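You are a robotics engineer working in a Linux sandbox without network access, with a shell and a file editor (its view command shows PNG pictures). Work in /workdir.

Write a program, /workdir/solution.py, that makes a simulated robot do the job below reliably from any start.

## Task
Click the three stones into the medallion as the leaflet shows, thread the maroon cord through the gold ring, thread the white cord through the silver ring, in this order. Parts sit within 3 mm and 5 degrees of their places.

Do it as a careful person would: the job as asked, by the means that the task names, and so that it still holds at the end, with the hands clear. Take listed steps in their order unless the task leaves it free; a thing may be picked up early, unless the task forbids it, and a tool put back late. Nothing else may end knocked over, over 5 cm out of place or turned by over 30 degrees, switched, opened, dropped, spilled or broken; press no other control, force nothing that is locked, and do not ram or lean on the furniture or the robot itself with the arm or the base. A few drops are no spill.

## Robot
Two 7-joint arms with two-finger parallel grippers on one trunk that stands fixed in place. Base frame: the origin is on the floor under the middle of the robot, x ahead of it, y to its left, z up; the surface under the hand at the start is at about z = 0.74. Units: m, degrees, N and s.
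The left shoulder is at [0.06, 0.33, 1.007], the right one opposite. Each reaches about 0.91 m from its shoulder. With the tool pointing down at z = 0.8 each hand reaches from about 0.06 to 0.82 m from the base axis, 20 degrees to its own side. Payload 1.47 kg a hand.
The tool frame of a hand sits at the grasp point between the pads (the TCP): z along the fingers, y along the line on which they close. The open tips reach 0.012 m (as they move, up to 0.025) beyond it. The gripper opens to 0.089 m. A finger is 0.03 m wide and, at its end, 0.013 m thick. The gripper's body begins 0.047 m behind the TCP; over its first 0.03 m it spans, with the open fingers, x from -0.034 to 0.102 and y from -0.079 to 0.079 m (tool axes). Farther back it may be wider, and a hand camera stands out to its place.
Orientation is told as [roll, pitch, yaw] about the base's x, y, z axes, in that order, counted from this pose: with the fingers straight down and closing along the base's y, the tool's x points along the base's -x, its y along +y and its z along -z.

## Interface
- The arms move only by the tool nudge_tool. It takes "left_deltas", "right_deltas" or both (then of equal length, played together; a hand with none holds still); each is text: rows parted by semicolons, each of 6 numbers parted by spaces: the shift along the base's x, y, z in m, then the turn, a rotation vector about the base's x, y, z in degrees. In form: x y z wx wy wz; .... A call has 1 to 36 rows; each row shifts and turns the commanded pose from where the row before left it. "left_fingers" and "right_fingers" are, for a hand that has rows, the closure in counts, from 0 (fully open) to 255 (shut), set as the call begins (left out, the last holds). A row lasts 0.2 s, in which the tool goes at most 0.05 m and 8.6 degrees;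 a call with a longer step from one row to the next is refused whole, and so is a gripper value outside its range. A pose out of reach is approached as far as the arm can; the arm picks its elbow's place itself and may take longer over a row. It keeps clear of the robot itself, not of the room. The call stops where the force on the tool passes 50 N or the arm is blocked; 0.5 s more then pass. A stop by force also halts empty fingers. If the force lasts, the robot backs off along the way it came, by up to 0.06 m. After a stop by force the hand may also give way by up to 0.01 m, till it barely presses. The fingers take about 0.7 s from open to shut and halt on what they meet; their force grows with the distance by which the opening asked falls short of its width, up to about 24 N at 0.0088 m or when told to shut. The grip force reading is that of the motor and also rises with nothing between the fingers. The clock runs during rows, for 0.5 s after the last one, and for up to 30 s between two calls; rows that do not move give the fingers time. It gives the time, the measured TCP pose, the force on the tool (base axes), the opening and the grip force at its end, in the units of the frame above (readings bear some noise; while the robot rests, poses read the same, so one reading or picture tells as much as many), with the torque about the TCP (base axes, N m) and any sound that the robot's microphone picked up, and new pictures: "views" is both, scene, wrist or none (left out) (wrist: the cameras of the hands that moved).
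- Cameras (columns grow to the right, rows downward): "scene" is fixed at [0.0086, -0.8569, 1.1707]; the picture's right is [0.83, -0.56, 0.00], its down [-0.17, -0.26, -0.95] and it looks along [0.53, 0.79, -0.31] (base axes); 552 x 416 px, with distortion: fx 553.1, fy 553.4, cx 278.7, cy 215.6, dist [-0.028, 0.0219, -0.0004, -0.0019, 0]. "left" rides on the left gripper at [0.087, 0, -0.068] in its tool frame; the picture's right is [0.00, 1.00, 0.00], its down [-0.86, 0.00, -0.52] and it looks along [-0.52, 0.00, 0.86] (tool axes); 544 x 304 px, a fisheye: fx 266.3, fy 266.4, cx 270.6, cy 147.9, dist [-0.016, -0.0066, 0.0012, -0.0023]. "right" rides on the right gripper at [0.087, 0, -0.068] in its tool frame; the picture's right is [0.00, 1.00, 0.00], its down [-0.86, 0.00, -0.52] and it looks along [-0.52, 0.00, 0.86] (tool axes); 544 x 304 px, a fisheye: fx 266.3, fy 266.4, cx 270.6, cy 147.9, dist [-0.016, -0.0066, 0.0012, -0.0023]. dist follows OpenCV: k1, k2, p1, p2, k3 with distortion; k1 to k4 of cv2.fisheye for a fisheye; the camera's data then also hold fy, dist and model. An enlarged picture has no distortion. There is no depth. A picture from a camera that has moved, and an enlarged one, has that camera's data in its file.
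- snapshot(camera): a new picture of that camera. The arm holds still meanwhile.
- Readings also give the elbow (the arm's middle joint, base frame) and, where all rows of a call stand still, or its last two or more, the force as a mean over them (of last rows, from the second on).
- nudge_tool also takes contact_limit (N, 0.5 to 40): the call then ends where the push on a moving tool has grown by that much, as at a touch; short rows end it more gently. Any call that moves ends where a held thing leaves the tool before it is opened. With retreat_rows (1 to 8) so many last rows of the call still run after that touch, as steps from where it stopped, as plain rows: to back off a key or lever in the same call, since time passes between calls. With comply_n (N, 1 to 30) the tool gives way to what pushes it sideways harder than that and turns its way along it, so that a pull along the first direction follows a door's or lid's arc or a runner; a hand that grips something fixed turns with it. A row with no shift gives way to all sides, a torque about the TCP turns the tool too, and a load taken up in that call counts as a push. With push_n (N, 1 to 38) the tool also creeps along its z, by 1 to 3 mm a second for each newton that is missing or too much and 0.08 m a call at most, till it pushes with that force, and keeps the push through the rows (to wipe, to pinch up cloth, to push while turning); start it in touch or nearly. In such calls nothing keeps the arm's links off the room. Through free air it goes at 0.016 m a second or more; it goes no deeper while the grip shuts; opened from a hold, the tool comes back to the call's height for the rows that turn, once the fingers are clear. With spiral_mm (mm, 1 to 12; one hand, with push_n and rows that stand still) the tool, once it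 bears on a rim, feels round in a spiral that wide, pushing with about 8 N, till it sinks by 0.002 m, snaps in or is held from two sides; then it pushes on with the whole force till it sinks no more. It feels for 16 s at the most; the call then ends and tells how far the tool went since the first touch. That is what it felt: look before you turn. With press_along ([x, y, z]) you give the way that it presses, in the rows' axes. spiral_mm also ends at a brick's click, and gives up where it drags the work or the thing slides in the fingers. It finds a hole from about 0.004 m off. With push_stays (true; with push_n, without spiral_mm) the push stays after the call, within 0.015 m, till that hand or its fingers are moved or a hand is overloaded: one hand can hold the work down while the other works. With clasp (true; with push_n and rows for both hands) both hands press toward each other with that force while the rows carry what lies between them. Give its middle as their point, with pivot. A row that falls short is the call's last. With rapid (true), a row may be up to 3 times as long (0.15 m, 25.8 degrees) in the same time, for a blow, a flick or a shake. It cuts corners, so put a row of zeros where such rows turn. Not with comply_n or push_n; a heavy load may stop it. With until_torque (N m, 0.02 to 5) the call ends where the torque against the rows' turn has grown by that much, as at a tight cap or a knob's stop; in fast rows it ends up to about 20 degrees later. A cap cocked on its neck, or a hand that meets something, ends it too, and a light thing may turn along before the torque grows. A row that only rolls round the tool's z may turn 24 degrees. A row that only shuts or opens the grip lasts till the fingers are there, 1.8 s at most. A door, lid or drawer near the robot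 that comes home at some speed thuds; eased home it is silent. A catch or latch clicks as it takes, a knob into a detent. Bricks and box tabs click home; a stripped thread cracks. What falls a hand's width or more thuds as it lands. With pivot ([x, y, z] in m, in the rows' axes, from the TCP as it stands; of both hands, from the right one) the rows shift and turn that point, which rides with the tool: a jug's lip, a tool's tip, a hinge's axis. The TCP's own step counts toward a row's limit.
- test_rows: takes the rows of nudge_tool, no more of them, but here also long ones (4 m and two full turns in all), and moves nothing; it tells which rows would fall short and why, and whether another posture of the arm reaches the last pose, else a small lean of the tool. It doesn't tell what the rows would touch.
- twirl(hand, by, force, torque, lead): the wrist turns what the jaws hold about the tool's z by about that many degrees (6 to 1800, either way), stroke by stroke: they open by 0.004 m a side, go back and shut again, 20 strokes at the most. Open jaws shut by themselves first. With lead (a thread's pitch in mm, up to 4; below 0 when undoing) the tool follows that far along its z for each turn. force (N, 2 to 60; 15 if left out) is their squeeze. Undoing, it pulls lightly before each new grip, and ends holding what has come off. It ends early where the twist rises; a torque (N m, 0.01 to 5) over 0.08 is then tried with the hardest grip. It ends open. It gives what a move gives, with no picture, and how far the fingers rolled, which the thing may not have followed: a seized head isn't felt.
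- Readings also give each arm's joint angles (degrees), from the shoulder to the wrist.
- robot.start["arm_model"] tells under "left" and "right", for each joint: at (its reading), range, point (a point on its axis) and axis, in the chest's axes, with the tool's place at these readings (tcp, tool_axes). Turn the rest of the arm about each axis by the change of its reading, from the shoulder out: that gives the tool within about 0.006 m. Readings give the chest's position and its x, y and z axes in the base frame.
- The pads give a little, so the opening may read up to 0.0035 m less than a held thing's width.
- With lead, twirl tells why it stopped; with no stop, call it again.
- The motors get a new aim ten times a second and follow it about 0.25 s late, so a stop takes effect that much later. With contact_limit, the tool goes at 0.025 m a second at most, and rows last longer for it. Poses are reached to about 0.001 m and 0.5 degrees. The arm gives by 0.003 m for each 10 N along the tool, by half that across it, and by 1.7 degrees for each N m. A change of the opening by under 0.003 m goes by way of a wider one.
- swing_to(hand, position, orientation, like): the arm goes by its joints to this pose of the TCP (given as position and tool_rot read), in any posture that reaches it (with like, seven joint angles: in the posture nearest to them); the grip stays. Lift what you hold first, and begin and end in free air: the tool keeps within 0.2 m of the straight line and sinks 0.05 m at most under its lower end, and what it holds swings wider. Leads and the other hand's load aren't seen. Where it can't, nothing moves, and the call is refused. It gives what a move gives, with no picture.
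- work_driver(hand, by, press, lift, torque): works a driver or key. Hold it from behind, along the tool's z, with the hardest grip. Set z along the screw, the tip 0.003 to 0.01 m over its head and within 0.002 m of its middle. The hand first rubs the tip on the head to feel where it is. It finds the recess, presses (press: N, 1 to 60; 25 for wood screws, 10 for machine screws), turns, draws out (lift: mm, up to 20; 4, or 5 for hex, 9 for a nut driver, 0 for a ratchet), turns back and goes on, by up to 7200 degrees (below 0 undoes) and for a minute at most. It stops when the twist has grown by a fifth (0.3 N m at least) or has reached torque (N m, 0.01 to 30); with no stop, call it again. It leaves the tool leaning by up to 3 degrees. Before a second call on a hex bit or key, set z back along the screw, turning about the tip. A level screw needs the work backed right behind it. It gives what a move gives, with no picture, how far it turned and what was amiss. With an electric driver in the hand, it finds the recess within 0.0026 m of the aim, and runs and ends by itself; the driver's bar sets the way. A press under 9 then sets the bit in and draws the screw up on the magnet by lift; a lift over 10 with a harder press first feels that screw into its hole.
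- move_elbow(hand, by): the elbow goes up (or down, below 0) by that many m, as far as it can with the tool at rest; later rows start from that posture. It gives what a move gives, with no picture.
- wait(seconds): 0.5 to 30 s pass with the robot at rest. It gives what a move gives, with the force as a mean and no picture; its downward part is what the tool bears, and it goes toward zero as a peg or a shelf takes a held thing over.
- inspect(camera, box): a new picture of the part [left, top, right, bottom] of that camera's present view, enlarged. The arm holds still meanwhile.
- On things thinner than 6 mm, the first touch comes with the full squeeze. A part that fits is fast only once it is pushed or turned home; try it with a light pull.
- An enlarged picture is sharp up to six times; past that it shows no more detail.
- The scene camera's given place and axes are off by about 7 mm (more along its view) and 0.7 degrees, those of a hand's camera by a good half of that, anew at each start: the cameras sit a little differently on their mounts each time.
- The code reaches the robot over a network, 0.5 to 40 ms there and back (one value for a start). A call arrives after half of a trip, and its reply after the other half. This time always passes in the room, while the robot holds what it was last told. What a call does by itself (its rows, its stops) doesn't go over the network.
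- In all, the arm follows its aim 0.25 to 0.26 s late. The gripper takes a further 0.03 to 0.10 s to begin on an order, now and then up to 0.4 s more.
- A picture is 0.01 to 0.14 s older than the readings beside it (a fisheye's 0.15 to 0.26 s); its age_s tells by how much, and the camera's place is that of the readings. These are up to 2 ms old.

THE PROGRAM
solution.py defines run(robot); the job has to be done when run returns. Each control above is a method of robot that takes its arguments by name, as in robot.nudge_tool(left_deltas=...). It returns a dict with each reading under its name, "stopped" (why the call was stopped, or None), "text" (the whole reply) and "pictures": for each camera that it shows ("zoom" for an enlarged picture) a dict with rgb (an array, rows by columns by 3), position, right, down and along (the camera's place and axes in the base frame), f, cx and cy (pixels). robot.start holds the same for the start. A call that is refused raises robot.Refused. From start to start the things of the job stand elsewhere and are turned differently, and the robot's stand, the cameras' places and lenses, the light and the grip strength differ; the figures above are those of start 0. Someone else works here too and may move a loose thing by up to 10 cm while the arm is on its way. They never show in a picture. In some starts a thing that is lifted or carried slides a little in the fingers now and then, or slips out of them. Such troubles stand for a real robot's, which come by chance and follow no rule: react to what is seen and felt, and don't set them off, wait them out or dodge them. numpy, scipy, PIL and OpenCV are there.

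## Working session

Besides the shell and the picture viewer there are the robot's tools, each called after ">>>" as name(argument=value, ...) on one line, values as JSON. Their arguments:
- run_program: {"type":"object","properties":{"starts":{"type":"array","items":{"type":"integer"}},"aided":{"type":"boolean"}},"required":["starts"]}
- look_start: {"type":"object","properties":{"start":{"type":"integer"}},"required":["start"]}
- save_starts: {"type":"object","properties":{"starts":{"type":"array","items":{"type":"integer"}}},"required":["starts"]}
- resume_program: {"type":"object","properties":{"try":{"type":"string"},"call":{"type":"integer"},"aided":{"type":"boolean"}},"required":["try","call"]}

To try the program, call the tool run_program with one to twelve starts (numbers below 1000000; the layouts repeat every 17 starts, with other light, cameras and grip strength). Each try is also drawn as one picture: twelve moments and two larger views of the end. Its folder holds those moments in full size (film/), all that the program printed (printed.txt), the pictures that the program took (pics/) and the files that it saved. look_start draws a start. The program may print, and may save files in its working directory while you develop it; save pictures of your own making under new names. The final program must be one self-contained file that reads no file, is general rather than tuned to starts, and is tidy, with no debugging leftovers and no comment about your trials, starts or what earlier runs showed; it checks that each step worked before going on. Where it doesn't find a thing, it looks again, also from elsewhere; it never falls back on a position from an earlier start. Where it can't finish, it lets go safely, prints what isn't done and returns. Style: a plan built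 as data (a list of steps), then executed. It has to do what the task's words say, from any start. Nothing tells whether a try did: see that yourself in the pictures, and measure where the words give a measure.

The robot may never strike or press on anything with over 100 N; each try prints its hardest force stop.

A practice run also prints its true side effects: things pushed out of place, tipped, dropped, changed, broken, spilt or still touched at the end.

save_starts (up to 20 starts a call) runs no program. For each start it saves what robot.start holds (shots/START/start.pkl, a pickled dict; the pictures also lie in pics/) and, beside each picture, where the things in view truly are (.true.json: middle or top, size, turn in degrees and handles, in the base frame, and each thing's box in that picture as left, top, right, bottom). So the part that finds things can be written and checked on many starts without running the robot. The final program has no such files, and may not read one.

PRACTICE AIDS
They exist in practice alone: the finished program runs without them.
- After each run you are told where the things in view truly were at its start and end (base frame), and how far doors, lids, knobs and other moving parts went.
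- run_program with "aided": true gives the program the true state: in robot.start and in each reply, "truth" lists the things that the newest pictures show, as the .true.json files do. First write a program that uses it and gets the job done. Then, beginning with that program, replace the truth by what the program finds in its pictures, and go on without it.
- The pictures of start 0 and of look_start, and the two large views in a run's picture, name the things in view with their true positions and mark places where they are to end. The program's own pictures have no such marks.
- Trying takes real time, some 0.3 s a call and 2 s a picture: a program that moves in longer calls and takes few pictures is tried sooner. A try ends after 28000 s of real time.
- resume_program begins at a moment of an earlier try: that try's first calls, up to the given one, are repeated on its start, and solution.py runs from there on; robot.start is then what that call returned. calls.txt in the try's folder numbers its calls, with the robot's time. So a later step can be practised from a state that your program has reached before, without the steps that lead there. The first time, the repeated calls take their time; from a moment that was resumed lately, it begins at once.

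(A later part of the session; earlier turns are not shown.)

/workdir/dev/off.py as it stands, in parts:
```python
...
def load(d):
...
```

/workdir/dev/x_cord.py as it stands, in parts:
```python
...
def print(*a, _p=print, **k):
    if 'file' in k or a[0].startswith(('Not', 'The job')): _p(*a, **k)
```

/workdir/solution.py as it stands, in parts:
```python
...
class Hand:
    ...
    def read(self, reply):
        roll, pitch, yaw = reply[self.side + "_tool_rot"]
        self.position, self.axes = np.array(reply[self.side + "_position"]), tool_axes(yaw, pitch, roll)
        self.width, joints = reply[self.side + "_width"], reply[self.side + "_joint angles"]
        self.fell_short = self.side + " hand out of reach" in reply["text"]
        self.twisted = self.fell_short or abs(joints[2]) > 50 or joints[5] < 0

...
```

```bash
cd /workdir && grep -v '# DEV$' src/35_setting.py
```

```text
# ---------------------------------------------------------------------------------------------
# Setting the stones

TAPS = 0.0013 * np.array([(0, 0), (1, 0), (-1, 0), (0, 1), (0, -1), (2, 0), (-2, 0), (1, 1), (-1, -1), (1, -1), (-1, 1)])


@dataclass(frozen=True)
class Hold:
    """A way to hold a stone."""

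    tilt: float         # of the hand as it takes the stone
    lead: float         # how far ahead of the TCP the stone's middle is
    bite: float         # how far the fingertips reach past that middle
    turn: float = 0.0   # how much further the hand tilts before it puts the stone down
    for_cup: bool = False

    @property
    def offset(self):
        """The stone's middle in the tool frame."""
        return np.array([-self.lead, 0.0, TIP - self.bite])


# A stone in a side cup is held off the fingers' middle, so that they keep clear of the large one.
FOR_CUP = {stone: Hold(0, 0.007 if stone.cup_x else 0.0, 0.001, for_cup=True) for stone in STONES}
TO_STAND_UP = Hold(0, 0.008, 0.0035, turn=65)
TO_TIP_OVER = Hold(-15, 0.0, 0.0006, turn=80)
TO_SHIFT = [Hold(0, 0.0, 0.003), Hold(0, 0.008, 0.003), Hold(0, -0.008, 0.003),
            Hold(-20, -0.009, 0.0025), Hold(25, 0.009, 0.002), Hold(45, 0.01, 0.0014)]


@dataclass
class Grasp:
    """How a hand takes a stone: `centre` is where it lay, `offset` where it is in the tool frame."""

    hand: Hand
    stone: Stone
    hold: Hold
    yaw: float
    opening: float
    centre: np.ndarray
    offset: np.ndarray

    def tcp(self, centre, yaw, tilt):
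        """The TCP's place that puts the held stone's middle there."""
        return centre - tool_axes(yaw, tilt) @ self.offset

    def place(self, back):
        """The TCP's place on the way in, this far short of the stone."""
        return self.tcp(self.centre, self.yaw, self.hold.tilt) - back * tool_axes(self.yaw, self.hold.tilt)[:, 2]

    @property
    def holds(self):
        return STONE_HEIGHT - 0.003 < self.hand.width < 2 * self.stone.radius + 0.0022

    def let_go(self):
        self.hand.fingers(2 * self.stone.radius + 0.008)
        self.hand.move(self.hand.aim + 0.03 * UP, step=0.008)


def choose_grasp(bench, lie, holds, yaws=range(0, 360, 10)):
    """The roomiest grasp in one of these ways and at one of these yaws, or None if there is none."""
    neighbours = [[*centre, other.radius + 0.001] for other, centre in lie.neighbours.items()]
    balls = np.array([*bench.medallion.balls(), *neighbours])
    balls = balls[balls[:, 2] + balls[:, 3] > lie.centre[2] - 0.002]
    options = []
    for hand, hold, yaw, spare in product(bench.hands.values(), holds, yaws, (0.007, 0.004)):
        if hand.wrist_yaw(yaw) is None:
            continue
        grasp = Grasp(hand, lie.stone, hold, hand.wrist_yaw(yaw), 2 * (lie.stone.radius + spare), lie.centre, hold.offset)
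        room = gripper_room(balls, grasp.place(0), tool_axes(yaw, hold.tilt), grasp.opening, *[SIGHT_LINE] * hold.for_cup)
        effort = 0.02 * hand.strain(lie.centre) + 0.00001 * abs(abs(grasp.yaw) - 130) + 0.0001 * abs(hold.tilt) + 0.1 * abs(hold.lead)
        if room > 0.0015:
            options.append((effort - min(room, spare) - 0.3 * min(room, 0.015), grasp))
    for _, grasp in sorted(options, key=lambda option: option[0])[:20]:
        if bench.use(grasp.hand.side).reaches(grasp.place(0), grasp.yaw, grasp.hold.tilt):
            return grasp
    return None


def look_again(grasp):
    """Correct the place of an upright stone from a view on the way down to it."""
    view = grasp.hand.look(grasp.centre, 0.025)
    outline = stone_outline(view, grasp.stone, grasp.centre)
    centre, miss = (None, np.inf) if outline is None else fit_outline(view, outline, grasp.stone, grasp.centre, UP)
    if miss > 0.0006 or flat_distance(centre, grasp.centre) > 0.007:
        raise Setback("the stone does not stand where it was seen")
    grasp.centre = centre


def take(bench, grasp):
    """Close the fingers on the stone."""
    hand, diameter = grasp.hand, 2 * grasp.stone.radius
    hand.travel(grasp.place(0.095), grasp.yaw, grasp.hold.tilt, bench.safe_z, opening=grasp.opening, rest=1)
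    for back, next_back, pace in ((0.095, 0.018, {"step": 0.02}), (0.018, 0.0, {"step": 0.004, "contact_limit": 3})):
        if grasp.hold.for_cup:
            look_again(grasp)
        hand.pass_through([hand.goal(grasp.place(back)), hand.goal(grasp.place(next_back))], rest=1, **pace)
    if np.linalg.norm(hand.position - grasp.place(0)) > 0.003:
        hand.move(grasp.place(0.095))
        raise Setback("the fingers met something on their way to the stone")
    hand.home_in(grasp.place(0))
    for opening in (diameter - 0.002, diameter + 0.004, 0):    # the first, light grip centres it
        hand.fingers(opening)
    grasp.offset = (grasp.centre - hand.position) @ hand.axes * [1, 0, 1]
    if not grasp.holds:
        hand.move(grasp.place(0.095), opening=grasp.opening)
        raise Setback("the fingers did not close on the stone")


def carry(bench, grasp, centre, yaw, tilt):
    """Carry the held stone to a place, going round the medallion rather than over it."""
    hand, middle = grasp.hand, bench.medallion.centre
    inward = hand.axes[:, 2]
    start, goal = hand.aim + inward * (bench.safe_z - hand.aim[2]) / inward[2], grasp.tcp(centre, yaw, tilt)
    first = bearing(start - middle)
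    last = first + (bearing(goal - middle) - first + 180) % 360 - 180
    steps = np.linspace([flat_distance(start, middle), first, hand.yaw], [flat_distance(goal, middle), last, yaw], 5)
    arc = [(middle + radius * heading(angle) + bench.headroom * UP, turn, 0) for radius, angle, turn in steps]
    hand.pass_through([hand.goal(start), *arc, (arc[-1][0], yaw, tilt), (goal, yaw, tilt)], step=0.025, rest=2)


def put_down(bench, grasp):
    """Lower the held stone until it or a finger touches, and let go."""
    hand = grasp.hand
    drop = (hand.position + hand.axes @ grasp.offset)[2] - bench.medallion.board_z - 0.001
    hand.move(hand.aim - drop * UP, step=0.002, contact_limit=2)
    grasp.let_go()


@contextmanager
def holding(bench, grasp):
    """Take a stone, and put it back if what is done with it goes wrong."""
    take(bench, grasp)
    try:
        yield
    except bench.mishaps:
        if grasp.holds:
            with suppress(*bench.mishaps):
                carry(bench, grasp, grasp.centre + 0.015 * UP, grasp.yaw, grasp.hold.tilt)
        if grasp.holds:
            put_down(bench, grasp)
        raise


def free_spot(bench, hand):
    """A bare place for a stone on the board, beyond the medallion and on the hand's side."""
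    around = bench.medallion.centre + [0.1, 0.13 * hand.outward, STONE_HEIGHT / 2 - RING_HEIGHT]
    bench.face(hand, around, 0.3, 105 * hand.outward)
    plan = Plan(hand.look(around, 0.14), around, (0.09, 0.1), 0.002)
    room = cv2.distanceTransform(cv2.medianBlur(plan.bare.astype(np.uint8), 3), cv2.DIST_L2, 3)
    near = (abs(plan.points - around)[..., :2] < [0.012, 0.04]).all(axis=-1)
    return plan.point(cv2.minMaxLoc(room * near)[3])


def shift_stone(bench, lie):
    """Move a stone to a free place, and turn it toward upright on the way where there is room for that."""
    grasp = None
    if lie.axis is not None and lie.axis[2] < 0:
        grasp = choose_grasp(bench, lie, [TO_TIP_OVER])
    elif lie.axis is not None and lie.axis[2] == 0:
        grasp = choose_grasp(bench, lie, [TO_STAND_UP], [bearing(-lie.axis)])
    grasp = grasp or choose_grasp(bench, lie, TO_SHIFT)
    if grasp is None:
        raise Setback("the fingers have no room round the stone")
    spot = free_spot(bench, grasp.hand)
    with holding(bench, grasp):
        carry(bench, grasp, spot + 0.018 * UP, 105 * grasp.hand.outward, grasp.hold.tilt + grasp.hold.turn)
        put_down(bench, grasp)


def cup_yaw(bench, hand, stone):
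    """The yaw at which the hand comes to a cup from the medallion's rim."""
    return bench.medallion.yaw + (180 * hand.outward if stone.cup_x >= 0 else 0)


def bring_to_cup(bench, grasp):
    """Carry the held stone to the medallion's side, see how it sits in the fingers, and move it over its cup."""
    hand, stone = grasp.hand, grasp.stone
    middle, yaw = bench.medallion.centre, cup_yaw(bench, hand, stone)
    aside = heading(yaw + 90) * np.copysign(0.05, (hand.aim - middle) @ heading(yaw + 90))
    carry(bench, grasp, middle - 0.075 * heading(yaw) + aside + 0.018 * UP, yaw, 0)
    slide = measure_slide(hand, stone, hand.position + hand.axes @ grasp.offset)
    if not grasp.holds or np.linalg.norm(slide) > 0.004:
        raise Setback("the stone has moved in the fingers")
    grasp.offset = grasp.offset + slide
    hand.move(grasp.tcp(stone.seat(bench.medallion) + 0.015 * UP, yaw, 0), step=0.015, rest=2)
    bench.track_medallion(hand.look(middle, 0.062))


def click_in(bench, grasp):
    """Lower the held stone into its cup, feeling round for it by taps, until it snaps in."""
    hand, since = grasp.hand, len(bench.sounds)
    seated = grasp.tcp(grasp.stone.seat(bench.medallion), hand.yaw, 0)
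    for tap in TAPS:
        above = seated + hand.axes[:, :2] @ tap + 0.005 * UP
        hand.move(above, step=0.005, rest=1)
        hand.home_in(above)
        hand.move(hand.aim - 0.009 * UP, step=0.0008, contact_limit=4)
        if bench.heard("snap", since):
            return grasp.let_go()
        hand.rise(above[2], step=0.005)
    raise Setback("the stone did not snap in")


def press_stone(bench, stone):
    """Press a stone that lies in its cup with the shut fingertips. Returns whether it snapped in."""
    hand, since = bench.best_hand(bench.medallion.centre), len(bench.sounds)
    yaw = cup_yaw(bench, hand, stone)
    pressed = stone.seat(bench.medallion) + (STONE_HEIGHT / 2 + TIP) * UP - FOR_CUP[stone].lead * heading(yaw)
    hand.travel(pressed + 0.01 * UP, yaw, 0, bench.safe_z, opening=0, rest=4)
    hand.move(pressed - 0.004 * UP, step=0.0008, contact_limit=4)
    hand.move(pressed + 0.02 * UP, step=0.01)
    return bench.heard("snap", since)


def in_cup(bench, stone, centre):
    return centre is not None and np.linalg.norm(centre - stone.seat(bench.medallion)) < 0.004


def set_stone(bench, stone):
    """Click a stone into its cup; one that can't be taken upright as it lies is moved first."""
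    since = bench.begun.setdefault(stone, len(bench.sounds))
    for _ in range(6):
        lie = find_stone(bench, stone)
        if in_cup(bench, stone, lie.centre) and (bench.heard("snap", since) or press_stone(bench, stone)):
            return
        upright = lie.axis is not None and lie.axis[2] > 0
        grasp = choose_grasp(bench, lie, [FOR_CUP[stone]]) if upright else None
        try:
            if grasp:
                with holding(bench, grasp):
                    bring_to_cup(bench, grasp)
                    return click_in(bench, grasp)
            shift_stone(bench, lie)
        except Slipped:
            print(f"The {stone.name} stone slipped out of the fingers.")
    raise Setback("the stone could not be taken upright")


def check_stones(bench):
    """See that every stone is in its cup, and press them home again if one was heard to pop out."""
    found = survey_medallion(bench)
    astray = [stone for stone in STONES if not in_cup(bench, stone, found.get(stone))]
    for stone in astray:
        set_stone(bench, stone)
    if astray:
        raise Setback("a stone had left its cup")
    if bench.heard("pop", 0):
        for stone in STONES:
            press_stone(bench, stone)
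```

```bash
cd /workdir && grep -v '# DEV$' src/30_stones.py; python - <<'EOF'
import ast,re,collections
s=open('/workdir/solution.py').read(); t=ast.parse(s)
names=set()
for n in ast.walk(t):
    if isinstance(n,(ast.FunctionDef,ast.ClassDef)): names.add(n.name)
    elif isinstance(n,ast.Name) and isinstance(n.ctx,ast.Store): names.add(n.id)
    elif isinstance(n,ast.alias): names.add(n.asname or n.name)
    elif isinstance(n,ast.arg): names.add(n.arg)
    elif isinstance(n,ast.Attribute) and isinstance(n.ctx,ast.Store): names.add(n.attr)
print([n for n in names if len(re.findall(r'\b'+n+r'\b',s))<2])
print(max(len(l) for l in s.splitlines()))
EOF
```

```text
# ---------------------------------------------------------------------------------------------
# Seeing the stones

STONE_WALL, STONE_HEIGHT = 0.0077, 0.011    # a stone is a cylinder with a shallow dome
OUTLINE_NORMALS = heading(np.arange(0, 360, 10))[:, :2]
BOARD_SPOTS = [(-0.08, 0), (-0.06, -0.18), (-0.06, 0.18), (0.08, -0.12), (0.08, 0.12)]


@dataclass(frozen=True)
class Stone:
    name: str
    radius: float
    cup_x: float    # its cup's place along the medallion

    def signal(self, picture):
        """About one on this stone and zero on the board."""
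        if self.name == "red":
            value = -picture.green / 0.8
        elif self.name == "green":
            value = picture.green / 0.8 - np.maximum(picture.blue - picture.green - 0.5, 0)
        else:
            value = (picture.blue - 1.5 * np.maximum(picture.green - 0.3 * picture.blue, 0)) / 1.5
        return np.clip(value, 0, 1.5)

    def body(self, centre, axis=UP):
        """Points that span the stone, whose axis points to its dome."""
        across = unit(np.cross(axis, [0.36, 0.48, 0.8]))
        angles = np.radians(np.arange(0, 360, 7.5))[:, None]
        rim = self.radius * (np.cos(angles) * across + np.sin(angles) * np.cross(axis, across))
        dome = [(share, STONE_HEIGHT - (STONE_HEIGHT - STONE_WALL) * share ** 3) for share in (1, 0.85, 0.65, 0.35)]
        return np.concatenate([centre + share * rim + (height - STONE_HEIGHT / 2) * axis for share, height in [(1, 0), *dome]])

    def seat(self, medallion):
        """The place of the stone's middle once it is clicked in."""
        return medallion.point([self.cup_x, 0, CUP_FLOOR + STONE_HEIGHT / 2])


# As on the leaflet: seen from above with the gold ring to the left, red is nearest and blue farthest.
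GREEN, RED, BLUE = Stone("green", 0.010, 0.0), Stone("red", 0.0065, -0.0197), Stone("blue", 0.0065, 0.0197)
STONES = (GREEN, RED, BLUE)


@dataclass
class Lie:
    """How a stone lies. Its axis is known only where it rests on the board in plain sight."""

    stone: Stone
    centre: np.ndarray
    axis: np.ndarray | None
    neighbours: dict


def extents(pixels):
    """How far a set of pixels reaches in each direction."""
    return (pixels @ OUTLINE_NORMALS.T).max(axis=0)


def stone_outline(view, stone, near):
    """The pixels of the stone's outline in a close view, or None if it is not about there."""
    scale, expected = view.scale(near), view.project(near)
    mask = cv2.morphologyEx((stone.signal(view) > 0.22).astype(np.uint8), cv2.MORPH_CLOSE, disc(0.0008 * scale))
    mask = cv2.morphologyEx(binary_fill_holes(mask).astype(np.uint8), cv2.MORPH_OPEN, disc(0.0028 * scale))
    full = np.pi * (stone.radius * scale) ** 2
    outlines = [contour[:, 0] for contour in cv2.findContours(mask, cv2.RETR_EXTERNAL, cv2.CHAIN_APPROX_NONE)[0]
                if 0.45 * full < cv2.contourArea(contour) < 1.9 * full
                and np.linalg.norm(contour[:, 0].mean(axis=0) - expected) < 0.02 * scale]
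    return min(outlines, key=lambda outline: np.linalg.norm(outline.mean(axis=0) - expected), default=None)


def fit_outline(view, outline, stone, centre, axis):
    """The middle of a stone that lies with this axis at the height of the guess, and the fit's miss."""
    seen, scale = extents(outline), view.scale(centre)

    def misses(state):
        return (extents(view.project(stone.body(centre + [*state[:2], 0], axis))) - seen) / scale + state[2]

    fit = least_squares(misses, np.zeros(3), x_scale=0.001, loss="soft_l1", f_scale=0.0003)
    return centre + [*fit.x[:2], 0], np.sqrt(np.mean(fit.fun ** 2))


def glint(view, stone, centre):
    """How strongly a light is mirrored in a standing stone's top. Its dome glints, its flat foot does not."""
    top = [(x, y, STONE_WALL - STONE_HEIGHT / 2) for x, y in product(np.linspace(-0.7, 0.7, 29) * stone.radius, repeat=2)
           if np.hypot(x, y) < 0.7 * stone.radius]
    white = view.sample(view.rgb.min(axis=2) + 15.0, view.project(centre + top))
    return np.log(white.max() / np.median(white))


def fit_rest(views, medallion, stone, near):
    """The middle and the axis of a stone that stands, is upside down or lies on its side; else the guess and None."""
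    outlines = {view: stone_outline(view, stone, near) for view in views if not medallion.covers(view, stone.body(near)).any()}
    views = [view for view, outline in outlines.items() if outline is not None]
    if near[2] > medallion.board_z + 0.014 or len(views) < 2:
        return near, None

    def fit(axis):
        guess = np.array([*near[:2], medallion.board_z + (STONE_HEIGHT / 2 if axis[2] else stone.radius)])
        centres, misses = zip(*(fit_outline(view, outlines[view], stone, guess, axis) for view in views))
        return np.median(misses), centres, axis

    miss, centres, axis = min(map(fit, (UP, *heading(np.arange(0, 360, 10)))), key=lambda option: option[0])
    if axis[2] and np.mean([glint(view, stone, centre) for view, centre in zip(views, centres)]) < 0.5:
        miss, centres, axis = fit(-UP)
    return (np.median(centres, axis=0), axis) if miss < 0.0005 else (near, None)


def survey(bench, around, reach):
    """Views of a place from all round, and the middle of each stone on which they agree."""
    hand, views = bench.best_hand(around), []
    for yaw in sorted((25, 105, 185, 265), reverse=abs(hand.yaw) > 145):
        bench.face(hand, around, 0.24, yaw * hand.outward, CLEAR_SIGHT - 35)
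        views.append(hand.look(around, reach + 0.005))
    steps = np.arange(-reach, reach, 0.0015)
    heights = np.add.outer([bench.medallion.board_z, bench.medallion.centre[2] + CUP_FLOOR], np.arange(STONE_HEIGHT / 2, 0.02, 0.001))
    grid = np.stack(np.meshgrid(around[0] + steps, around[1] + steps, heights.ravel()), -1).reshape(-1, 3)
    pixels, found = [view.project(grid) for view in views], {}
    for stone in STONES:
        kernel = disc(0.85 * stone.radius * views[0].scale(around)).astype(np.float32)
        covers = [cv2.filter2D(np.clip(2.5 * stone.signal(view) - 1.1, 0, 1), -1, kernel / kernel.sum()) for view in views]
        votes = np.array([View.sample(cover, at) for cover, at in zip(covers, pixels)])
        total = votes.sum(axis=0)
        if np.sort(votes[:, total.argmax()])[-2] > 0.5:
            found[stone] = grid[total > total.max() - 0.1].mean(axis=0)
    return views, found


def survey_medallion(bench):
    """The middle of each stone that is on the medallion or beneath it."""
    views, found = survey(bench, bench.medallion.centre - RING_HEIGHT / 2 * UP, 0.075)
    bench.track_medallion(*views)
    return found


def spot_stone(bench, stone, x, y):
    """The stone's rough middle from a wide view of the board, or None."""
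    medallion = bench.medallion
    spot = medallion.centre + [x, y, STONE_HEIGHT / 2 - RING_HEIGHT]
    hand = bench.use(bench.active[0].side) if y == 0 else bench.best_hand(spot)
    bench.face(hand, spot, 0.36, 180 * hand.outward)
    view = hand.snapshot()
    plan = Plan(view, [*medallion.centre[:2], spot[2]], (0.25, 0.45), 0.0015)
    radius = np.hypot(*np.mgrid[-14:15, -14:15]) * plan.pitch - stone.radius
    on, off = radius < -0.002, abs(radius - 0.007) < 0.002
    score = cv2.filter2D(stone.signal(plan), -1, on / on.sum() - 2 * off / off.sum())
    _, best, _, cell = cv2.minMaxLoc(score * plan.board * ~medallion.covers(view, plan.points))
    return plan.point(cell) if best > 0.3 else None


def rough_places(bench, stone):
    """Where the stone shows, or None, for one place after another that is searched."""
    yield spot_stone(bench, stone, *BOARD_SPOTS[0])
    yield survey_medallion(bench).get(stone)
    for spot in BOARD_SPOTS[1:]:
        yield spot_stone(bench, stone, *spot)


def find_stone(bench, stone):
    """Search for the stone, and look at it from all round. Returns how it lies."""
    for rough in rough_places(bench, stone):
        views, found = ([], {}) if rough is None else survey(bench, rough, 0.045)
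        if stone in found:
            return Lie(stone, *fit_rest(views, bench.medallion, stone, found.pop(stone)), found)
    raise Setback(f"the {stone.name} stone was not found")


def measure_slide(hand, stone, centre):
    """How far a held stone has moved from this place, across the line of sight; zero if unclear."""
    view = hand.look(centre, 0.02)
    expected, scale = view.project(stone.body(centre)), view.scale(centre)
    left, right = (expected[:, 0].mean() + np.array([-0.3, 0.3]) * stone.radius * scale).astype(int)
    covered = np.clip(view.blue - 0.2 + np.abs(view.green), 0, 0.3)[:, left:right].mean(axis=1) / 0.3
    shifts, gaps = np.arange(-0.007, 0.007, 0.0001), np.array([-0.0012, -0.0006, -0.0002, 0.0002, 0.0006, 0.0012])
    score = sum(np.interp(edge + (shifts[:, None] + gaps) * scale, np.arange(len(covered)), covered) @ np.sign(gaps) * inward
                for edge, inward in ((expected[:, 1].min(), 1), (expected[:, 1].max(), -1)))
    slide = shifts[score > score.max() - 0.2].mean() * view.camera()[1][1] @ hand.axes
    return slide * [1, 0, 1] * (score.max() > 2.5)
[]
134
```

>>> run_program(starts=[91,92,93,94,95,96,97,98,99,100,101,102])

```text
start 91: the program ran to its end; ended at 541 s after 354 calls; force stops 0; side effects: none; picture: runs/036_start91/film.png
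truly, at the start (base frame, m): green stone middle [0.35, 0.093, 0.757], turned 139.0 degrees; red stone middle [0.402, 0.024, 0.757], turned -99.0 degrees; blue stone middle [0.316, -0.194, 0.757], turned -174.0 degrees; maroon cord middle [0.444, 0.194, 0.753]; gold ring top [0.445, -0.006, 0.821], turned 0.0 degrees; white cord middle [0.444, -0.282, 0.753]; silver ring top [0.445, -0.084, 0.821], turned -180.0 degrees; gold medallion middle [0.445, -0.045, 0.821], turned -90.0 degrees; yellow work board middle [0.435, -0.045, 0.778], turned -90.0 degrees; yellow rope middle [0.648, -0.215, 0.747]; yellow rope brass end middle [0.648, -0.057, 0.748], turned -1.0 degrees; red rope brass end middle [0.678, -0.248, 0.748], turned 178.0 degrees; red rope middle [0.678, -0.045, 0.746]; blue rope brass end middle [0.648, 0.012, 0.748], turned 178.0 degrees; yellow rope brass end middle [0.648, -0.373, 0.748], turned 178.0 degrees
truly, at the end (base frame, m): green stone middle [0.446, -0.045, 0.82], turned -132.0 degrees; red stone middle [0.426, -0.045, 0.82], turned -59.0 degrees; blue stone middle [0.466, -0.045, 0.82], turned 142.0 degrees; maroon cord middle [0.471, 0.008, 0.774]; gold ring top [0.445, -0.006, 0.821], turned 0.0 degrees; white cord middle [0.463, -0.122, 0.781]; silver ring top [0.446, -0.084, 0.821], turned -180.0 degrees; blue napkin middle [0.382, -0.667, 0.754]; red tea towel middle [0.591, -0.654, 0.756]
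Trying to click in the blue stone: the stone does not stand where it was seen.
Trying to thread the white cord through the silver ring: the cord's end does not hang where it should.
The job is done.

start 92: the program ran to its end; ended at 455 s after 291 calls; force stops 0; side effects: none; picture: runs/036_start92/film.png
truly, at the start (base frame, m): green stone middle [0.29, 0.051, 0.757], turned -59.0 degrees; red stone middle [0.294, -0.001, 0.757], turned -86.0 degrees; blue stone middle [0.313, -0.149, 0.757], turned -122.0 degrees; maroon cord middle [0.444, 0.244, 0.753]; gold ring top [0.445, 0.044, 0.821], turned 0.0 degrees; white cord middle [0.444, -0.232, 0.753]; silver ring top [0.445, -0.034, 0.821], turned -180.0 degrees; gold medallion middle [0.445, 0.005, 0.821], turned -90.0 degrees; yellow work board middle [0.435, 0.005, 0.778], turned -90.0 degrees
truly, at the end (base frame, m): green stone middle [0.445, 0.005, 0.82], turned -118.0 degrees; red stone middle [0.425, 0.004, 0.82], turned 141.0 degrees; blue stone middle [0.465, 0.005, 0.82], turned -166.0 degrees; maroon cord middle [0.489, 0.079, 0.771]; gold ring top [0.444, 0.044, 0.821], turned 1.0 degrees; white cord middle [0.484, -0.03, 0.777]; silver ring top [0.446, -0.034, 0.821], turned -179.0 degrees; blue napkin middle [0.382, -0.617, 0.754]; red tea towel middle [0.591, -0.604, 0.756]
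The job is done.

start 93: the program ran to its end; ended at 530 s after 344 calls; force stops 0; side effects: none; picture: runs/036_start93/film.png
truly, at the start (base frame, m): green stone middle [0.241, 0.142, 0.757], turned -139.0 degrees; red stone middle [0.291, -0.116, 0.757], turned -109.0 degrees; blue stone middle [0.291, -0.033, 0.757], turned -6.0 degrees; maroon cord middle [0.394, 0.294, 0.753]; gold ring top [0.395, 0.094, 0.821], turned 0.0 degrees; white cord middle [0.394, -0.182, 0.753]; silver ring top [0.395, 0.016, 0.821], turned -180.0 degrees; gold medallion middle [0.395, 0.055, 0.821], turned -90.0 degrees; yellow work board middle [0.385, 0.055, 0.778], turned -90.0 degrees; yellow rope middle [0.598, -0.115, 0.747]; red rope brass end middle [0.628, -0.148, 0.748], turned 178.0 degrees; yellow rope brass end middle [0.598, 0.043, 0.748], turned -1.0 degrees; yellow rope brass end middle [0.598, -0.273, 0.748], turned 178.0 degrees; red rope middle [0.628, 0.055, 0.746]; blue rope brass end middle [0.598, 0.112, 0.748], turned 178.0 degrees
truly, at the end (base frame, m): green stone middle [0.396, 0.055, 0.82], turned 62.0 degrees; red stone middle [0.376, 0.055, 0.82], turned 122.0 degrees; blue stone middle [0.416, 0.055, 0.82], turned 36.0 degrees; maroon cord middle [0.415, 0.129, 0.773]; gold ring top [0.395, 0.094, 0.821], turned 0.0 degrees; white cord middle [0.415, -0.021, 0.781]; silver ring top [0.396, 0.016, 0.821], turned -180.0 degrees; blue napkin middle [0.332, -0.567, 0.754]; red tea towel middle [0.542, -0.554, 0.756]; blue rope brass end middle [0.598, 0.338, 0.748], turned -1.0 degrees
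Trying to click in the green stone: the stone does not stand where it was seen.
Trying to thread the white cord through the silver ring: it slipped out of the fingers.
The job is done.

start 94: the program ran to its end; ended at 456 s after 293 calls; force stops 0; side effects: none; picture: runs/036_start94/film.png
truly, at the start (base frame, m): green stone middle [0.328, -0.115, 0.757], turned 68.0 degrees; red stone middle [0.29, -0.109, 0.757], turned -172.0 degrees; blue stone middle [0.396, 0.11, 0.757], turned -35.0 degrees; maroon cord middle [0.444, 0.144, 0.753]; gold ring top [0.445, -0.056, 0.821], turned 0.0 degrees; white cord middle [0.444, -0.332, 0.753]; silver ring top [0.445, -0.134, 0.821], turned -180.0 degrees; gold medallion middle [0.445, -0.095, 0.821], turned -90.0 degrees; yellow work board middle [0.435, -0.095, 0.778], turned -90.0 degrees; yellow rope middle [0.648, -0.265, 0.747]; yellow rope brass end middle [0.648, -0.423, 0.748], turned 178.0 degrees; red rope brass end middle [0.678, -0.298, 0.748], turned 178.0 degrees; yellow rope brass end middle [0.648, -0.107, 0.748], turned -1.0 degrees; red rope middle [0.678, -0.095, 0.746]
truly, at the end (base frame, m): green stone middle [0.446, -0.095, 0.82], turned -94.0 degrees; red stone middle [0.426, -0.094, 0.82], turned 54.0 degrees; blue stone middle [0.466, -0.096, 0.82], turned 16.0 degrees; maroon cord middle [0.455, -0.044, 0.772]; gold ring top [0.447, -0.056, 0.821], turned -2.0 degrees; white cord middle [0.454, -0.168, 0.773]; silver ring top [0.445, -0.134, 0.821], turned 178.0 degrees; blue napkin middle [0.382, -0.717, 0.754]
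The job is done.

start 95: the program ran to its end; ended at 457 s after 301 calls; force stops 0; side effects: none; picture: runs/036_start95/film.png
truly, at the start (base frame, m): green stone middle [0.276, -0.002, 0.757], turned -102.0 degrees; red stone middle [0.257, 0.073, 0.757], turned -82.0 degrees; blue stone middle [0.296, -0.119, 0.757], turned -145.0 degrees; maroon cord middle [0.394, 0.194, 0.753]; gold ring top [0.395, -0.006, 0.821], turned 0.0 degrees; white cord middle [0.394, -0.282, 0.753]; silver ring top [0.395, -0.084, 0.821], turned -180.0 degrees; gold medallion middle [0.395, -0.045, 0.821], turned -90.0 degrees; blue rope middle [0.598, 0.125, 0.747]; blue rope brass end middle [0.598, 0.238, 0.748], turned -1.0 degrees; red rope brass end middle [0.628, 0.158, 0.748], turned -1.0 degrees; yellow work board middle [0.385, -0.045, 0.778], turned -90.0 degrees; blue rope brass end middle [0.598, 0.012, 0.748], turned 178.0 degrees; yellow rope brass end middle [0.598, -0.057, 0.748], turned -1.0 degrees; red rope middle [0.628, -0.045, 0.746]
truly, at the end (base frame, m): green stone middle [0.395, -0.044, 0.82], turned -153.0 degrees; red stone middle [0.375, -0.044, 0.82], turned 44.0 degrees; blue stone middle [0.415, -0.044, 0.82], turned -109.0 degrees; maroon cord middle [0.407, 0.008, 0.771]; gold ring top [0.395, -0.005, 0.821], turned 0.0 degrees; white cord middle [0.435, -0.128, 0.772]; silver ring top [0.395, -0.083, 0.821], turned -180.0 degrees; blue napkin middle [0.332, -0.667, 0.754]; red tea towel middle [0.542, -0.654, 0.756]; yellow rope brass end middle [0.598, -0.373, 0.748], turned 178.0 degrees
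The job is done.

start 96: the program ran to its end; ended at 493 s after 309 calls; force stops 0; side effects: none; picture: runs/036_start96/film.png
truly, at the start (base frame, m): green stone middle [0.276, 0.011, 0.757], turned -17.0 degrees; red stone middle [0.267, 0.105, 0.757], turned -76.0 degrees; blue stone middle [0.371, -0.053, 0.757], turned -101.0 degrees; maroon cord middle [0.394, 0.294, 0.753]; gold ring top [0.395, 0.094, 0.821], turned 0.0 degrees; white cord middle [0.394, -0.182, 0.753]; silver ring top [0.395, 0.016, 0.821], turned -180.0 degrees; gold medallion middle [0.395, 0.055, 0.821], turned -90.0 degrees; yellow work board middle [0.385, 0.055, 0.778], turned -90.0 degrees; blue rope middle [0.598, 0.225, 0.747]; blue rope brass end middle [0.598, 0.338, 0.748], turned -1.0 degrees; red rope brass end middle [0.628, 0.258, 0.748], turned -1.0 degrees; blue rope brass end middle [0.598, 0.112, 0.748], turned 178.0 degrees; yellow rope brass end middle [0.598, 0.043, 0.748], turned -1.0 degrees; red rope middle [0.628, 0.055, 0.746]
truly, at the end (base frame, m): green stone middle [0.396, 0.055, 0.82], turned 44.0 degrees; red stone middle [0.376, 0.056, 0.82], turned 46.0 degrees; blue stone middle [0.416, 0.054, 0.82], turned -31.0 degrees; maroon cord middle [0.438, 0.135, 0.772]; gold ring top [0.398, 0.094, 0.821], turned -3.0 degrees; white cord middle [0.43, -0.03, 0.772]; silver ring top [0.393, 0.016, 0.821], turned 177.0 degrees; blue napkin middle [0.332, -0.567, 0.754]; red tea towel middle [0.541, -0.554, 0.756]; blue rope brass end middle [0.598, 0.338, 0.748], turned -1.0 degrees
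Trying to click in the green stone: the stone does not stand where it was seen.
The job is done.

start 97: the program ran to its end; ended at 578 s after 378 calls; force stops 0; side effects: none; picture: runs/036_start97/film.png
truly, at the start (base frame, m): green stone middle [0.301, -0.012, 0.757], turned 65.0 degrees; red stone middle [0.3, -0.249, 0.757], turned -30.0 degrees; blue stone middle [0.352, -0.061, 0.757], turned 89.0 degrees; maroon cord middle [0.444, 0.144, 0.753]; gold ring top [0.445, -0.056, 0.821], turned 0.0 degrees; white cord middle [0.444, -0.332, 0.753]; silver ring top [0.445, -0.134, 0.821], turned -180.0 degrees; gold medallion middle [0.445, -0.095, 0.821], turned -90.0 degrees; yellow work board middle [0.435, -0.095, 0.778], turned -90.0 degrees; blue rope middle [0.648, 0.075, 0.747]; blue rope brass end middle [0.648, 0.188, 0.748], turned -1.0 degrees; red rope brass end middle [0.678, 0.108, 0.748], turned -1.0 degrees; blue rope brass end middle [0.648, -0.038, 0.748], turned 178.0 degrees; yellow rope middle [0.648, -0.265, 0.747]
truly, at the end (base frame, m): green stone middle [0.445, -0.096, 0.82], turned 114.0 degrees; red stone middle [0.425, -0.096, 0.82], turned -50.0 degrees; blue stone middle [0.465, -0.095, 0.82], turned -73.0 degrees; maroon cord middle [0.469, -0.041, 0.775]; gold ring top [0.445, -0.057, 0.821], turned 1.0 degrees; white cord middle [0.463, -0.153, 0.771]; silver ring top [0.446, -0.134, 0.821], turned -179.0 degrees; blue napkin middle [0.382, -0.717, 0.754]
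The red stone slipped out of the fingers.
The red stone slipped out of the fingers.
The blue stone slipped out of the fingers.
The job is done.

start 98: the program ran to its end; ended at 495 s after 320 calls; force stops 0; side effects: none; picture: runs/036_start98/film.png
truly, at the start (base frame, m): green stone middle [0.368, 0.178, 0.757], turned 81.0 degrees; red stone middle [0.299, -0.075, 0.757], turned -122.0 degrees; blue stone middle [0.41, 0.088, 0.757], turned -28.0 degrees; maroon cord middle [0.444, 0.244, 0.753]; gold ring top [0.445, 0.044, 0.821], turned 0.0 degrees; white cord middle [0.444, -0.232, 0.753]; silver ring top [0.445, -0.034, 0.821], turned -180.0 degrees; gold medallion middle [0.445, 0.005, 0.821], turned -90.0 degrees; yellow work board middle [0.435, 0.005, 0.778], turned -90.0 degrees; blue rope middle [0.648, 0.175, 0.747]; blue rope brass end middle [0.648, 0.288, 0.748], turned -1.0 degrees; blue rope brass end middle [0.648, 0.062, 0.748], turned 178.0 degrees; red rope brass end middle [0.678, 0.208, 0.748], turned -1.0 degrees; yellow rope middle [0.648, -0.165, 0.747]; yellow rope brass end middle [0.648, -0.323, 0.748], turned 178.0 degrees; red rope brass end middle [0.678, -0.198, 0.748], turned 178.0 degrees
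truly, at the end (base frame, m): green stone middle [0.446, 0.005, 0.82], turned 130.0 degrees; red stone middle [0.426, 0.006, 0.82], turned 104.0 degrees; blue stone middle [0.466, 0.004, 0.82], turned -146.0 degrees; maroon cord middle [0.489, 0.085, 0.772]; gold ring top [0.448, 0.044, 0.821], turned -2.0 degrees; white cord middle [0.462, -0.067, 0.773]; silver ring top [0.444, -0.033, 0.821], turned 178.0 degrees; blue napkin middle [0.382, -0.617, 0.754]; red tea towel middle [0.592, -0.604, 0.756]
Trying to thread the white cord through the silver ring: it slipped out of the fingers.
The job is done.

start 99: the program ran to its end; ended at 569 s after 360 calls; force stops 0; side effects: none; picture: runs/036_start99/film.png
truly, at the start (base frame, m): green stone middle [0.249, -0.126, 0.757], turned 122.0 degrees; red stone middle [0.264, -0.075, 0.757], turned -91.0 degrees; blue stone middle [0.36, -0.049, 0.757], turned 68.0 degrees; maroon cord middle [0.394, 0.294, 0.753]; gold ring top [0.395, 0.094, 0.821], turned 0.0 degrees; white cord middle [0.394, -0.182, 0.753]; silver ring top [0.395, 0.016, 0.821], turned -180.0 degrees; gold medallion middle [0.395, 0.055, 0.821], turned -90.0 degrees; yellow work board middle [0.385, 0.055, 0.778], turned -90.0 degrees; yellow rope middle [0.598, -0.115, 0.747]
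truly, at the end (base frame, m): green stone middle [0.396, 0.055, 0.82], turned -168.0 degrees; red stone middle [0.376, 0.056, 0.82], turned 133.0 degrees; blue stone middle [0.416, 0.055, 0.82], turned 148.0 degrees; maroon cord middle [0.424, 0.103, 0.772]; gold ring top [0.397, 0.094, 0.821], turned -1.0 degrees; white cord middle [0.397, 0.011, 0.774]; silver ring top [0.395, 0.016, 0.821], turned 179.0 degrees; blue napkin middle [0.332, -0.567, 0.754]; red tea towel middle [0.542, -0.554, 0.756]; blue rope brass end middle [0.598, 0.338, 0.748], turned -1.0 degrees
Trying to thread the white cord through the silver ring: it slipped out of the fingers.
Trying to thread the white cord through the silver ring: it slipped out of the fingers.
Trying to thread the white cord through the silver ring: it slipped out of the fingers.
The job is done.

start 100: the program ran to its end; ended at 421 s after 283 calls; force stops 0; side effects: none; picture: runs/036_start100/film.png
truly, at the start (base frame, m): green stone middle [0.388, 0.076, 0.757], turned 7.0 degrees; red stone middle [0.387, 0.033, 0.757], turned 5.0 degrees; blue stone middle [0.354, 0.022, 0.757], turned -60.0 degrees; maroon cord middle [0.444, 0.244, 0.753]; gold ring top [0.445, 0.044, 0.821], turned 0.0 degrees; white cord middle [0.444, -0.232, 0.753]; silver ring top [0.445, -0.034, 0.821], turned -180.0 degrees; gold medallion middle [0.445, 0.005, 0.821], turned -90.0 degrees; yellow work board middle [0.435, 0.005, 0.778], turned -90.0 degrees; blue rope middle [0.648, 0.175, 0.747]; blue rope brass end middle [0.648, 0.288, 0.748], turned -1.0 degrees; red rope brass end middle [0.678, 0.208, 0.748], turned -1.0 degrees; blue rope brass end middle [0.648, 0.062, 0.748], turned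 178.0 degrees
truly, at the end (base frame, m): green stone middle [0.445, 0.005, 0.82], turned -112.0 degrees; red stone middle [0.425, 0.006, 0.82], turned -8.0 degrees; blue stone middle [0.465, 0.004, 0.82], turned 75.0 degrees; maroon cord middle [0.483, 0.087, 0.772]; gold ring top [0.446, 0.044, 0.821], turned -2.0 degrees; white cord middle [0.468, -0.048, 0.775]; silver ring top [0.443, -0.034, 0.821], turned 178.0 degrees; blue napkin middle [0.382, -0.617, 0.754]; red tea towel middle [0.591, -0.604, 0.756]
The job is done.

start 101: the program ran to its end; ended at 497 s after 320 calls; force stops 0; side effects: none; picture: runs/036_start101/film.png
truly, at the start (base frame, m): green stone middle [0.299, -0.186, 0.757], turned 85.0 degrees; red stone middle [0.321, 0.06, 0.757], turned 43.0 degrees; blue stone middle [0.313, 0.017, 0.757], turned -150.0 degrees; maroon cord middle [0.394, 0.094, 0.753]; gold ring top [0.395, -0.106, 0.821], turned 0.0 degrees; white cord middle [0.394, -0.382, 0.753]; silver ring top [0.395, -0.184, 0.821], turned -180.0 degrees; gold medallion middle [0.395, -0.145, 0.821], turned -90.0 degrees; yellow work board middle [0.385, -0.145, 0.778], turned -90.0 degrees; blue rope middle [0.598, 0.025, 0.747]; blue rope brass end middle [0.598, 0.138, 0.748], turned -1.0 degrees; red rope brass end middle [0.628, 0.058, 0.748], turned -1.0 degrees; blue rope brass end middle [0.598, -0.088, 0.748], turned 178.0 degrees; yellow rope middle [0.598, -0.315, 0.747]; yellow rope brass end middle [0.598, -0.157, 0.748], turned -1.0 degrees; red rope brass end middle [0.628, -0.348, 0.748], turned 178.0 degrees
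truly, at the end (base frame, m): green stone middle [0.395, -0.145, 0.82], turned -71.0 degrees; red stone middle [0.375, -0.144, 0.82], turned 168.0 degrees; blue stone middle [0.415, -0.147, 0.82], turned -104.0 degrees; maroon cord middle [0.424, -0.092, 0.774]; gold ring top [0.397, -0.107, 0.821], turned -4.0 degrees; white cord middle [0.416, -0.209, 0.773]; silver ring top [0.392, -0.184, 0.821], turned 176.0 degrees; gold medallion middle [0.395, -0.145, 0.821], turned -94.0 degrees; yellow rope brass end middle [0.598, -0.473, 0.748], turned 178.0 degrees; blue napkin middle [0.332, -0.767, 0.754]; yellow rope middle [0.598, -0.315, 0.747]
The job is done.

start 102: the program ran to its end; ended at 519 s after 342 calls; force stops 0; side effects: none; picture: runs/036_start102/film.png
truly, at the start (base frame, m): green stone middle [0.341, 0.088, 0.757], turned 143.0 degrees; red stone middle [0.271, -0.188, 0.757], turned 172.0 degrees; blue stone middle [0.305, 0.062, 0.757], turned -45.0 degrees; maroon cord middle [0.394, 0.094, 0.753]; gold ring top [0.395, -0.106, 0.821], turned 0.0 degrees; white cord middle [0.394, -0.382, 0.753]; silver ring top [0.395, -0.184, 0.821], turned -180.0 degrees; gold medallion middle [0.395, -0.145, 0.821], turned -90.0 degrees; yellow work board middle [0.385, -0.145, 0.778], turned -90.0 degrees; blue rope brass end middle [0.598, 0.138, 0.748], turned -1.0 degrees; blue rope middle [0.598, 0.025, 0.747]
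truly, at the end (base frame, m): green stone middle [0.395, -0.146, 0.82], turned -117.0 degrees; red stone middle [0.375, -0.146, 0.82], turned 44.0 degrees; blue stone middle [0.415, -0.145, 0.82], turned 6.0 degrees; maroon cord middle [0.413, -0.089, 0.771]; gold ring top [0.394, -0.107, 0.821], turned 1.0 degrees; white cord middle [0.422, -0.198, 0.774]; silver ring top [0.396, -0.185, 0.821], turned -179.0 degrees; gold medallion middle [0.395, -0.146, 0.821], turned -89.0 degrees; yellow rope brass end middle [0.598, -0.473, 0.748], turned 178.0 degrees; blue napkin middle [0.332, -0.767, 0.754]; yellow rope middle [0.598, -0.315, 0.747]
The green stone slipped out of the fingers.
The red stone slipped out of the fingers.
The job is done.
```

```bash
cd /workdir && cat dev/last.py; cd dev; python - <<'EOF'
import pickle,glob,re
import numpy as np
for d in sorted(glob.glob('../runs/025_*')+glob.glob('../runs/026_*')):
    log=pickle.load(open(d+'/log.pkl','rb'))
    snaps=[(i,[k[:-7] for k in a if k.endswith('_deltas')][0]) for i,(n,a,r) in enumerate(log) if any(l.startswith('heard') and 'snap' in l for l in r['text'].splitlines())]
    tr=[]
    for i,(n,a,r) in enumerate(log):
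        T={t['name']:t for t in r.get('truth',[])}
        if 'gold ring' in T and 'silver ring' in T:
            k=[x for x in T['gold ring'] if x in('top','middle')][0]
            g,s=np.array(T['gold ring'][k]),np.array(T['silver ring'][k])
            tr.append((i,np.degrees(np.arctan2(-(g-s)[0],(g-s)[1]))))
    out=[]
    for i,h in snaps:
        b=[y for j,y in tr if j<i][-1:]; a=[y for j,y in tr if j>i+2][:1]
        out.append('%s %.1f>%.1f'%(h[0],b[0],a[0]) if a and b else '?')
    print(d[8:],' | '.join(out),' end %.1f'%tr[-1][1])
EOF
```

```text
import sys,glob,os
from PIL import Image, ImageDraw
ims=[]
for a in sys.argv[2:]:
    d,n=a.split(':')
    for f in sorted(glob.glob(d+'/pics/*zoom*.png'))[-int(n):]:
        im=Image.open(f).convert('RGB').resize((330,330)); ImageDraw.Draw(im).text((4,4),d[-2:]+' '+os.path.basename(f),fill=(0,0,255)); ims.append(im)
c=int(sys.argv[1]); r=(len(ims)+c-1)//c
o=Image.new('RGB',(330*c,330*r))
for i,im in enumerate(ims): o.paste(im,(330*(i%c),330*(i//c)))
o.save('/tmp/a.png')
025_start50 r -0.0>-0.0 | l -0.0>-0.0 | l -0.0>-0.0  end -0.0
025_start51 l -0.0>1.5 | l 1.5>1.5 | l 1.5>1.5  end 1.5
025_start53 l -0.0>-0.0 | r -0.0>1.5 | l 1.5>2.2  end 2.2
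025_start59 r -0.0>-0.0 | l -0.0>0.7 | l -0.0>-0.7  end -0.7
025_start60 r -0.0>-0.0 | l -0.0>2.2 | l 2.2>2.2  end 2.2
025_start61 r -0.0>0.7 | r 0.7>1.5 | l 1.5>-0.7  end -0.7
026_start62 r -0.0>-0.0 | r -0.0>0.7 | r 0.7>-3.7  end -3.7
026_start63 l -0.0>-0.0 | r -0.0>-0.0 | r -0.0>-0.0  end -0.0
026_start64 l -0.0>-0.0 | r -0.0>-0.0 | l -0.0>-0.7  end -0.0
026_start65 l -0.0>-0.0 | l -0.0>0.7 | r 0.7>-1.5  end -1.5
026_start66 r -0.0>-0.0 | l -0.0>2.2 | l 2.2>2.2  end 2.2
026_start67 r -0.0>-0.0 | r -0.0>2.2 | l 2.2>3.0  end 3.0
026_start68 l -0.0>-0.0 | l 1.5>1.5 | l -2.9>-3.7  end -3.7
026_start69 l -0.0>-0.0 | l -0.0>-0.7 | l -0.7>-0.7  end -0.7
026_start70 r -0.0>-0.0 | r -0.0>1.5 | r 1.5>0.7  end 0.7
026_start71 l -0.0>-0.0 | l -0.0>-0.0 | r -0.0>-0.7  end -0.7
026_start72 l -0.0>-0.0 | r -0.0>-0.0 | l -0.0>1.5  end 1.5
026_start73 l -0.0>-0.0 | r -0.0>-0.0 | r -0.0>-0.0  end -0.0
```

```bash
cd /workdir && cp solution.py /workdir/solution_036.py.bak && python dev/last.py 4 runs/036_start{91,92,93,94}:4 && cp /tmp/a.png /tmp/a1.png && python dev/last.py 4 runs/036_start{95,96,97,98}:4 && cp /tmp/a.png /tmp/a2.png && python dev/last.py 4 runs/036_start{99,100,101,102}:4 && cp /tmp/a.png /tmp/a3.png
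```

```text
(no output)
```

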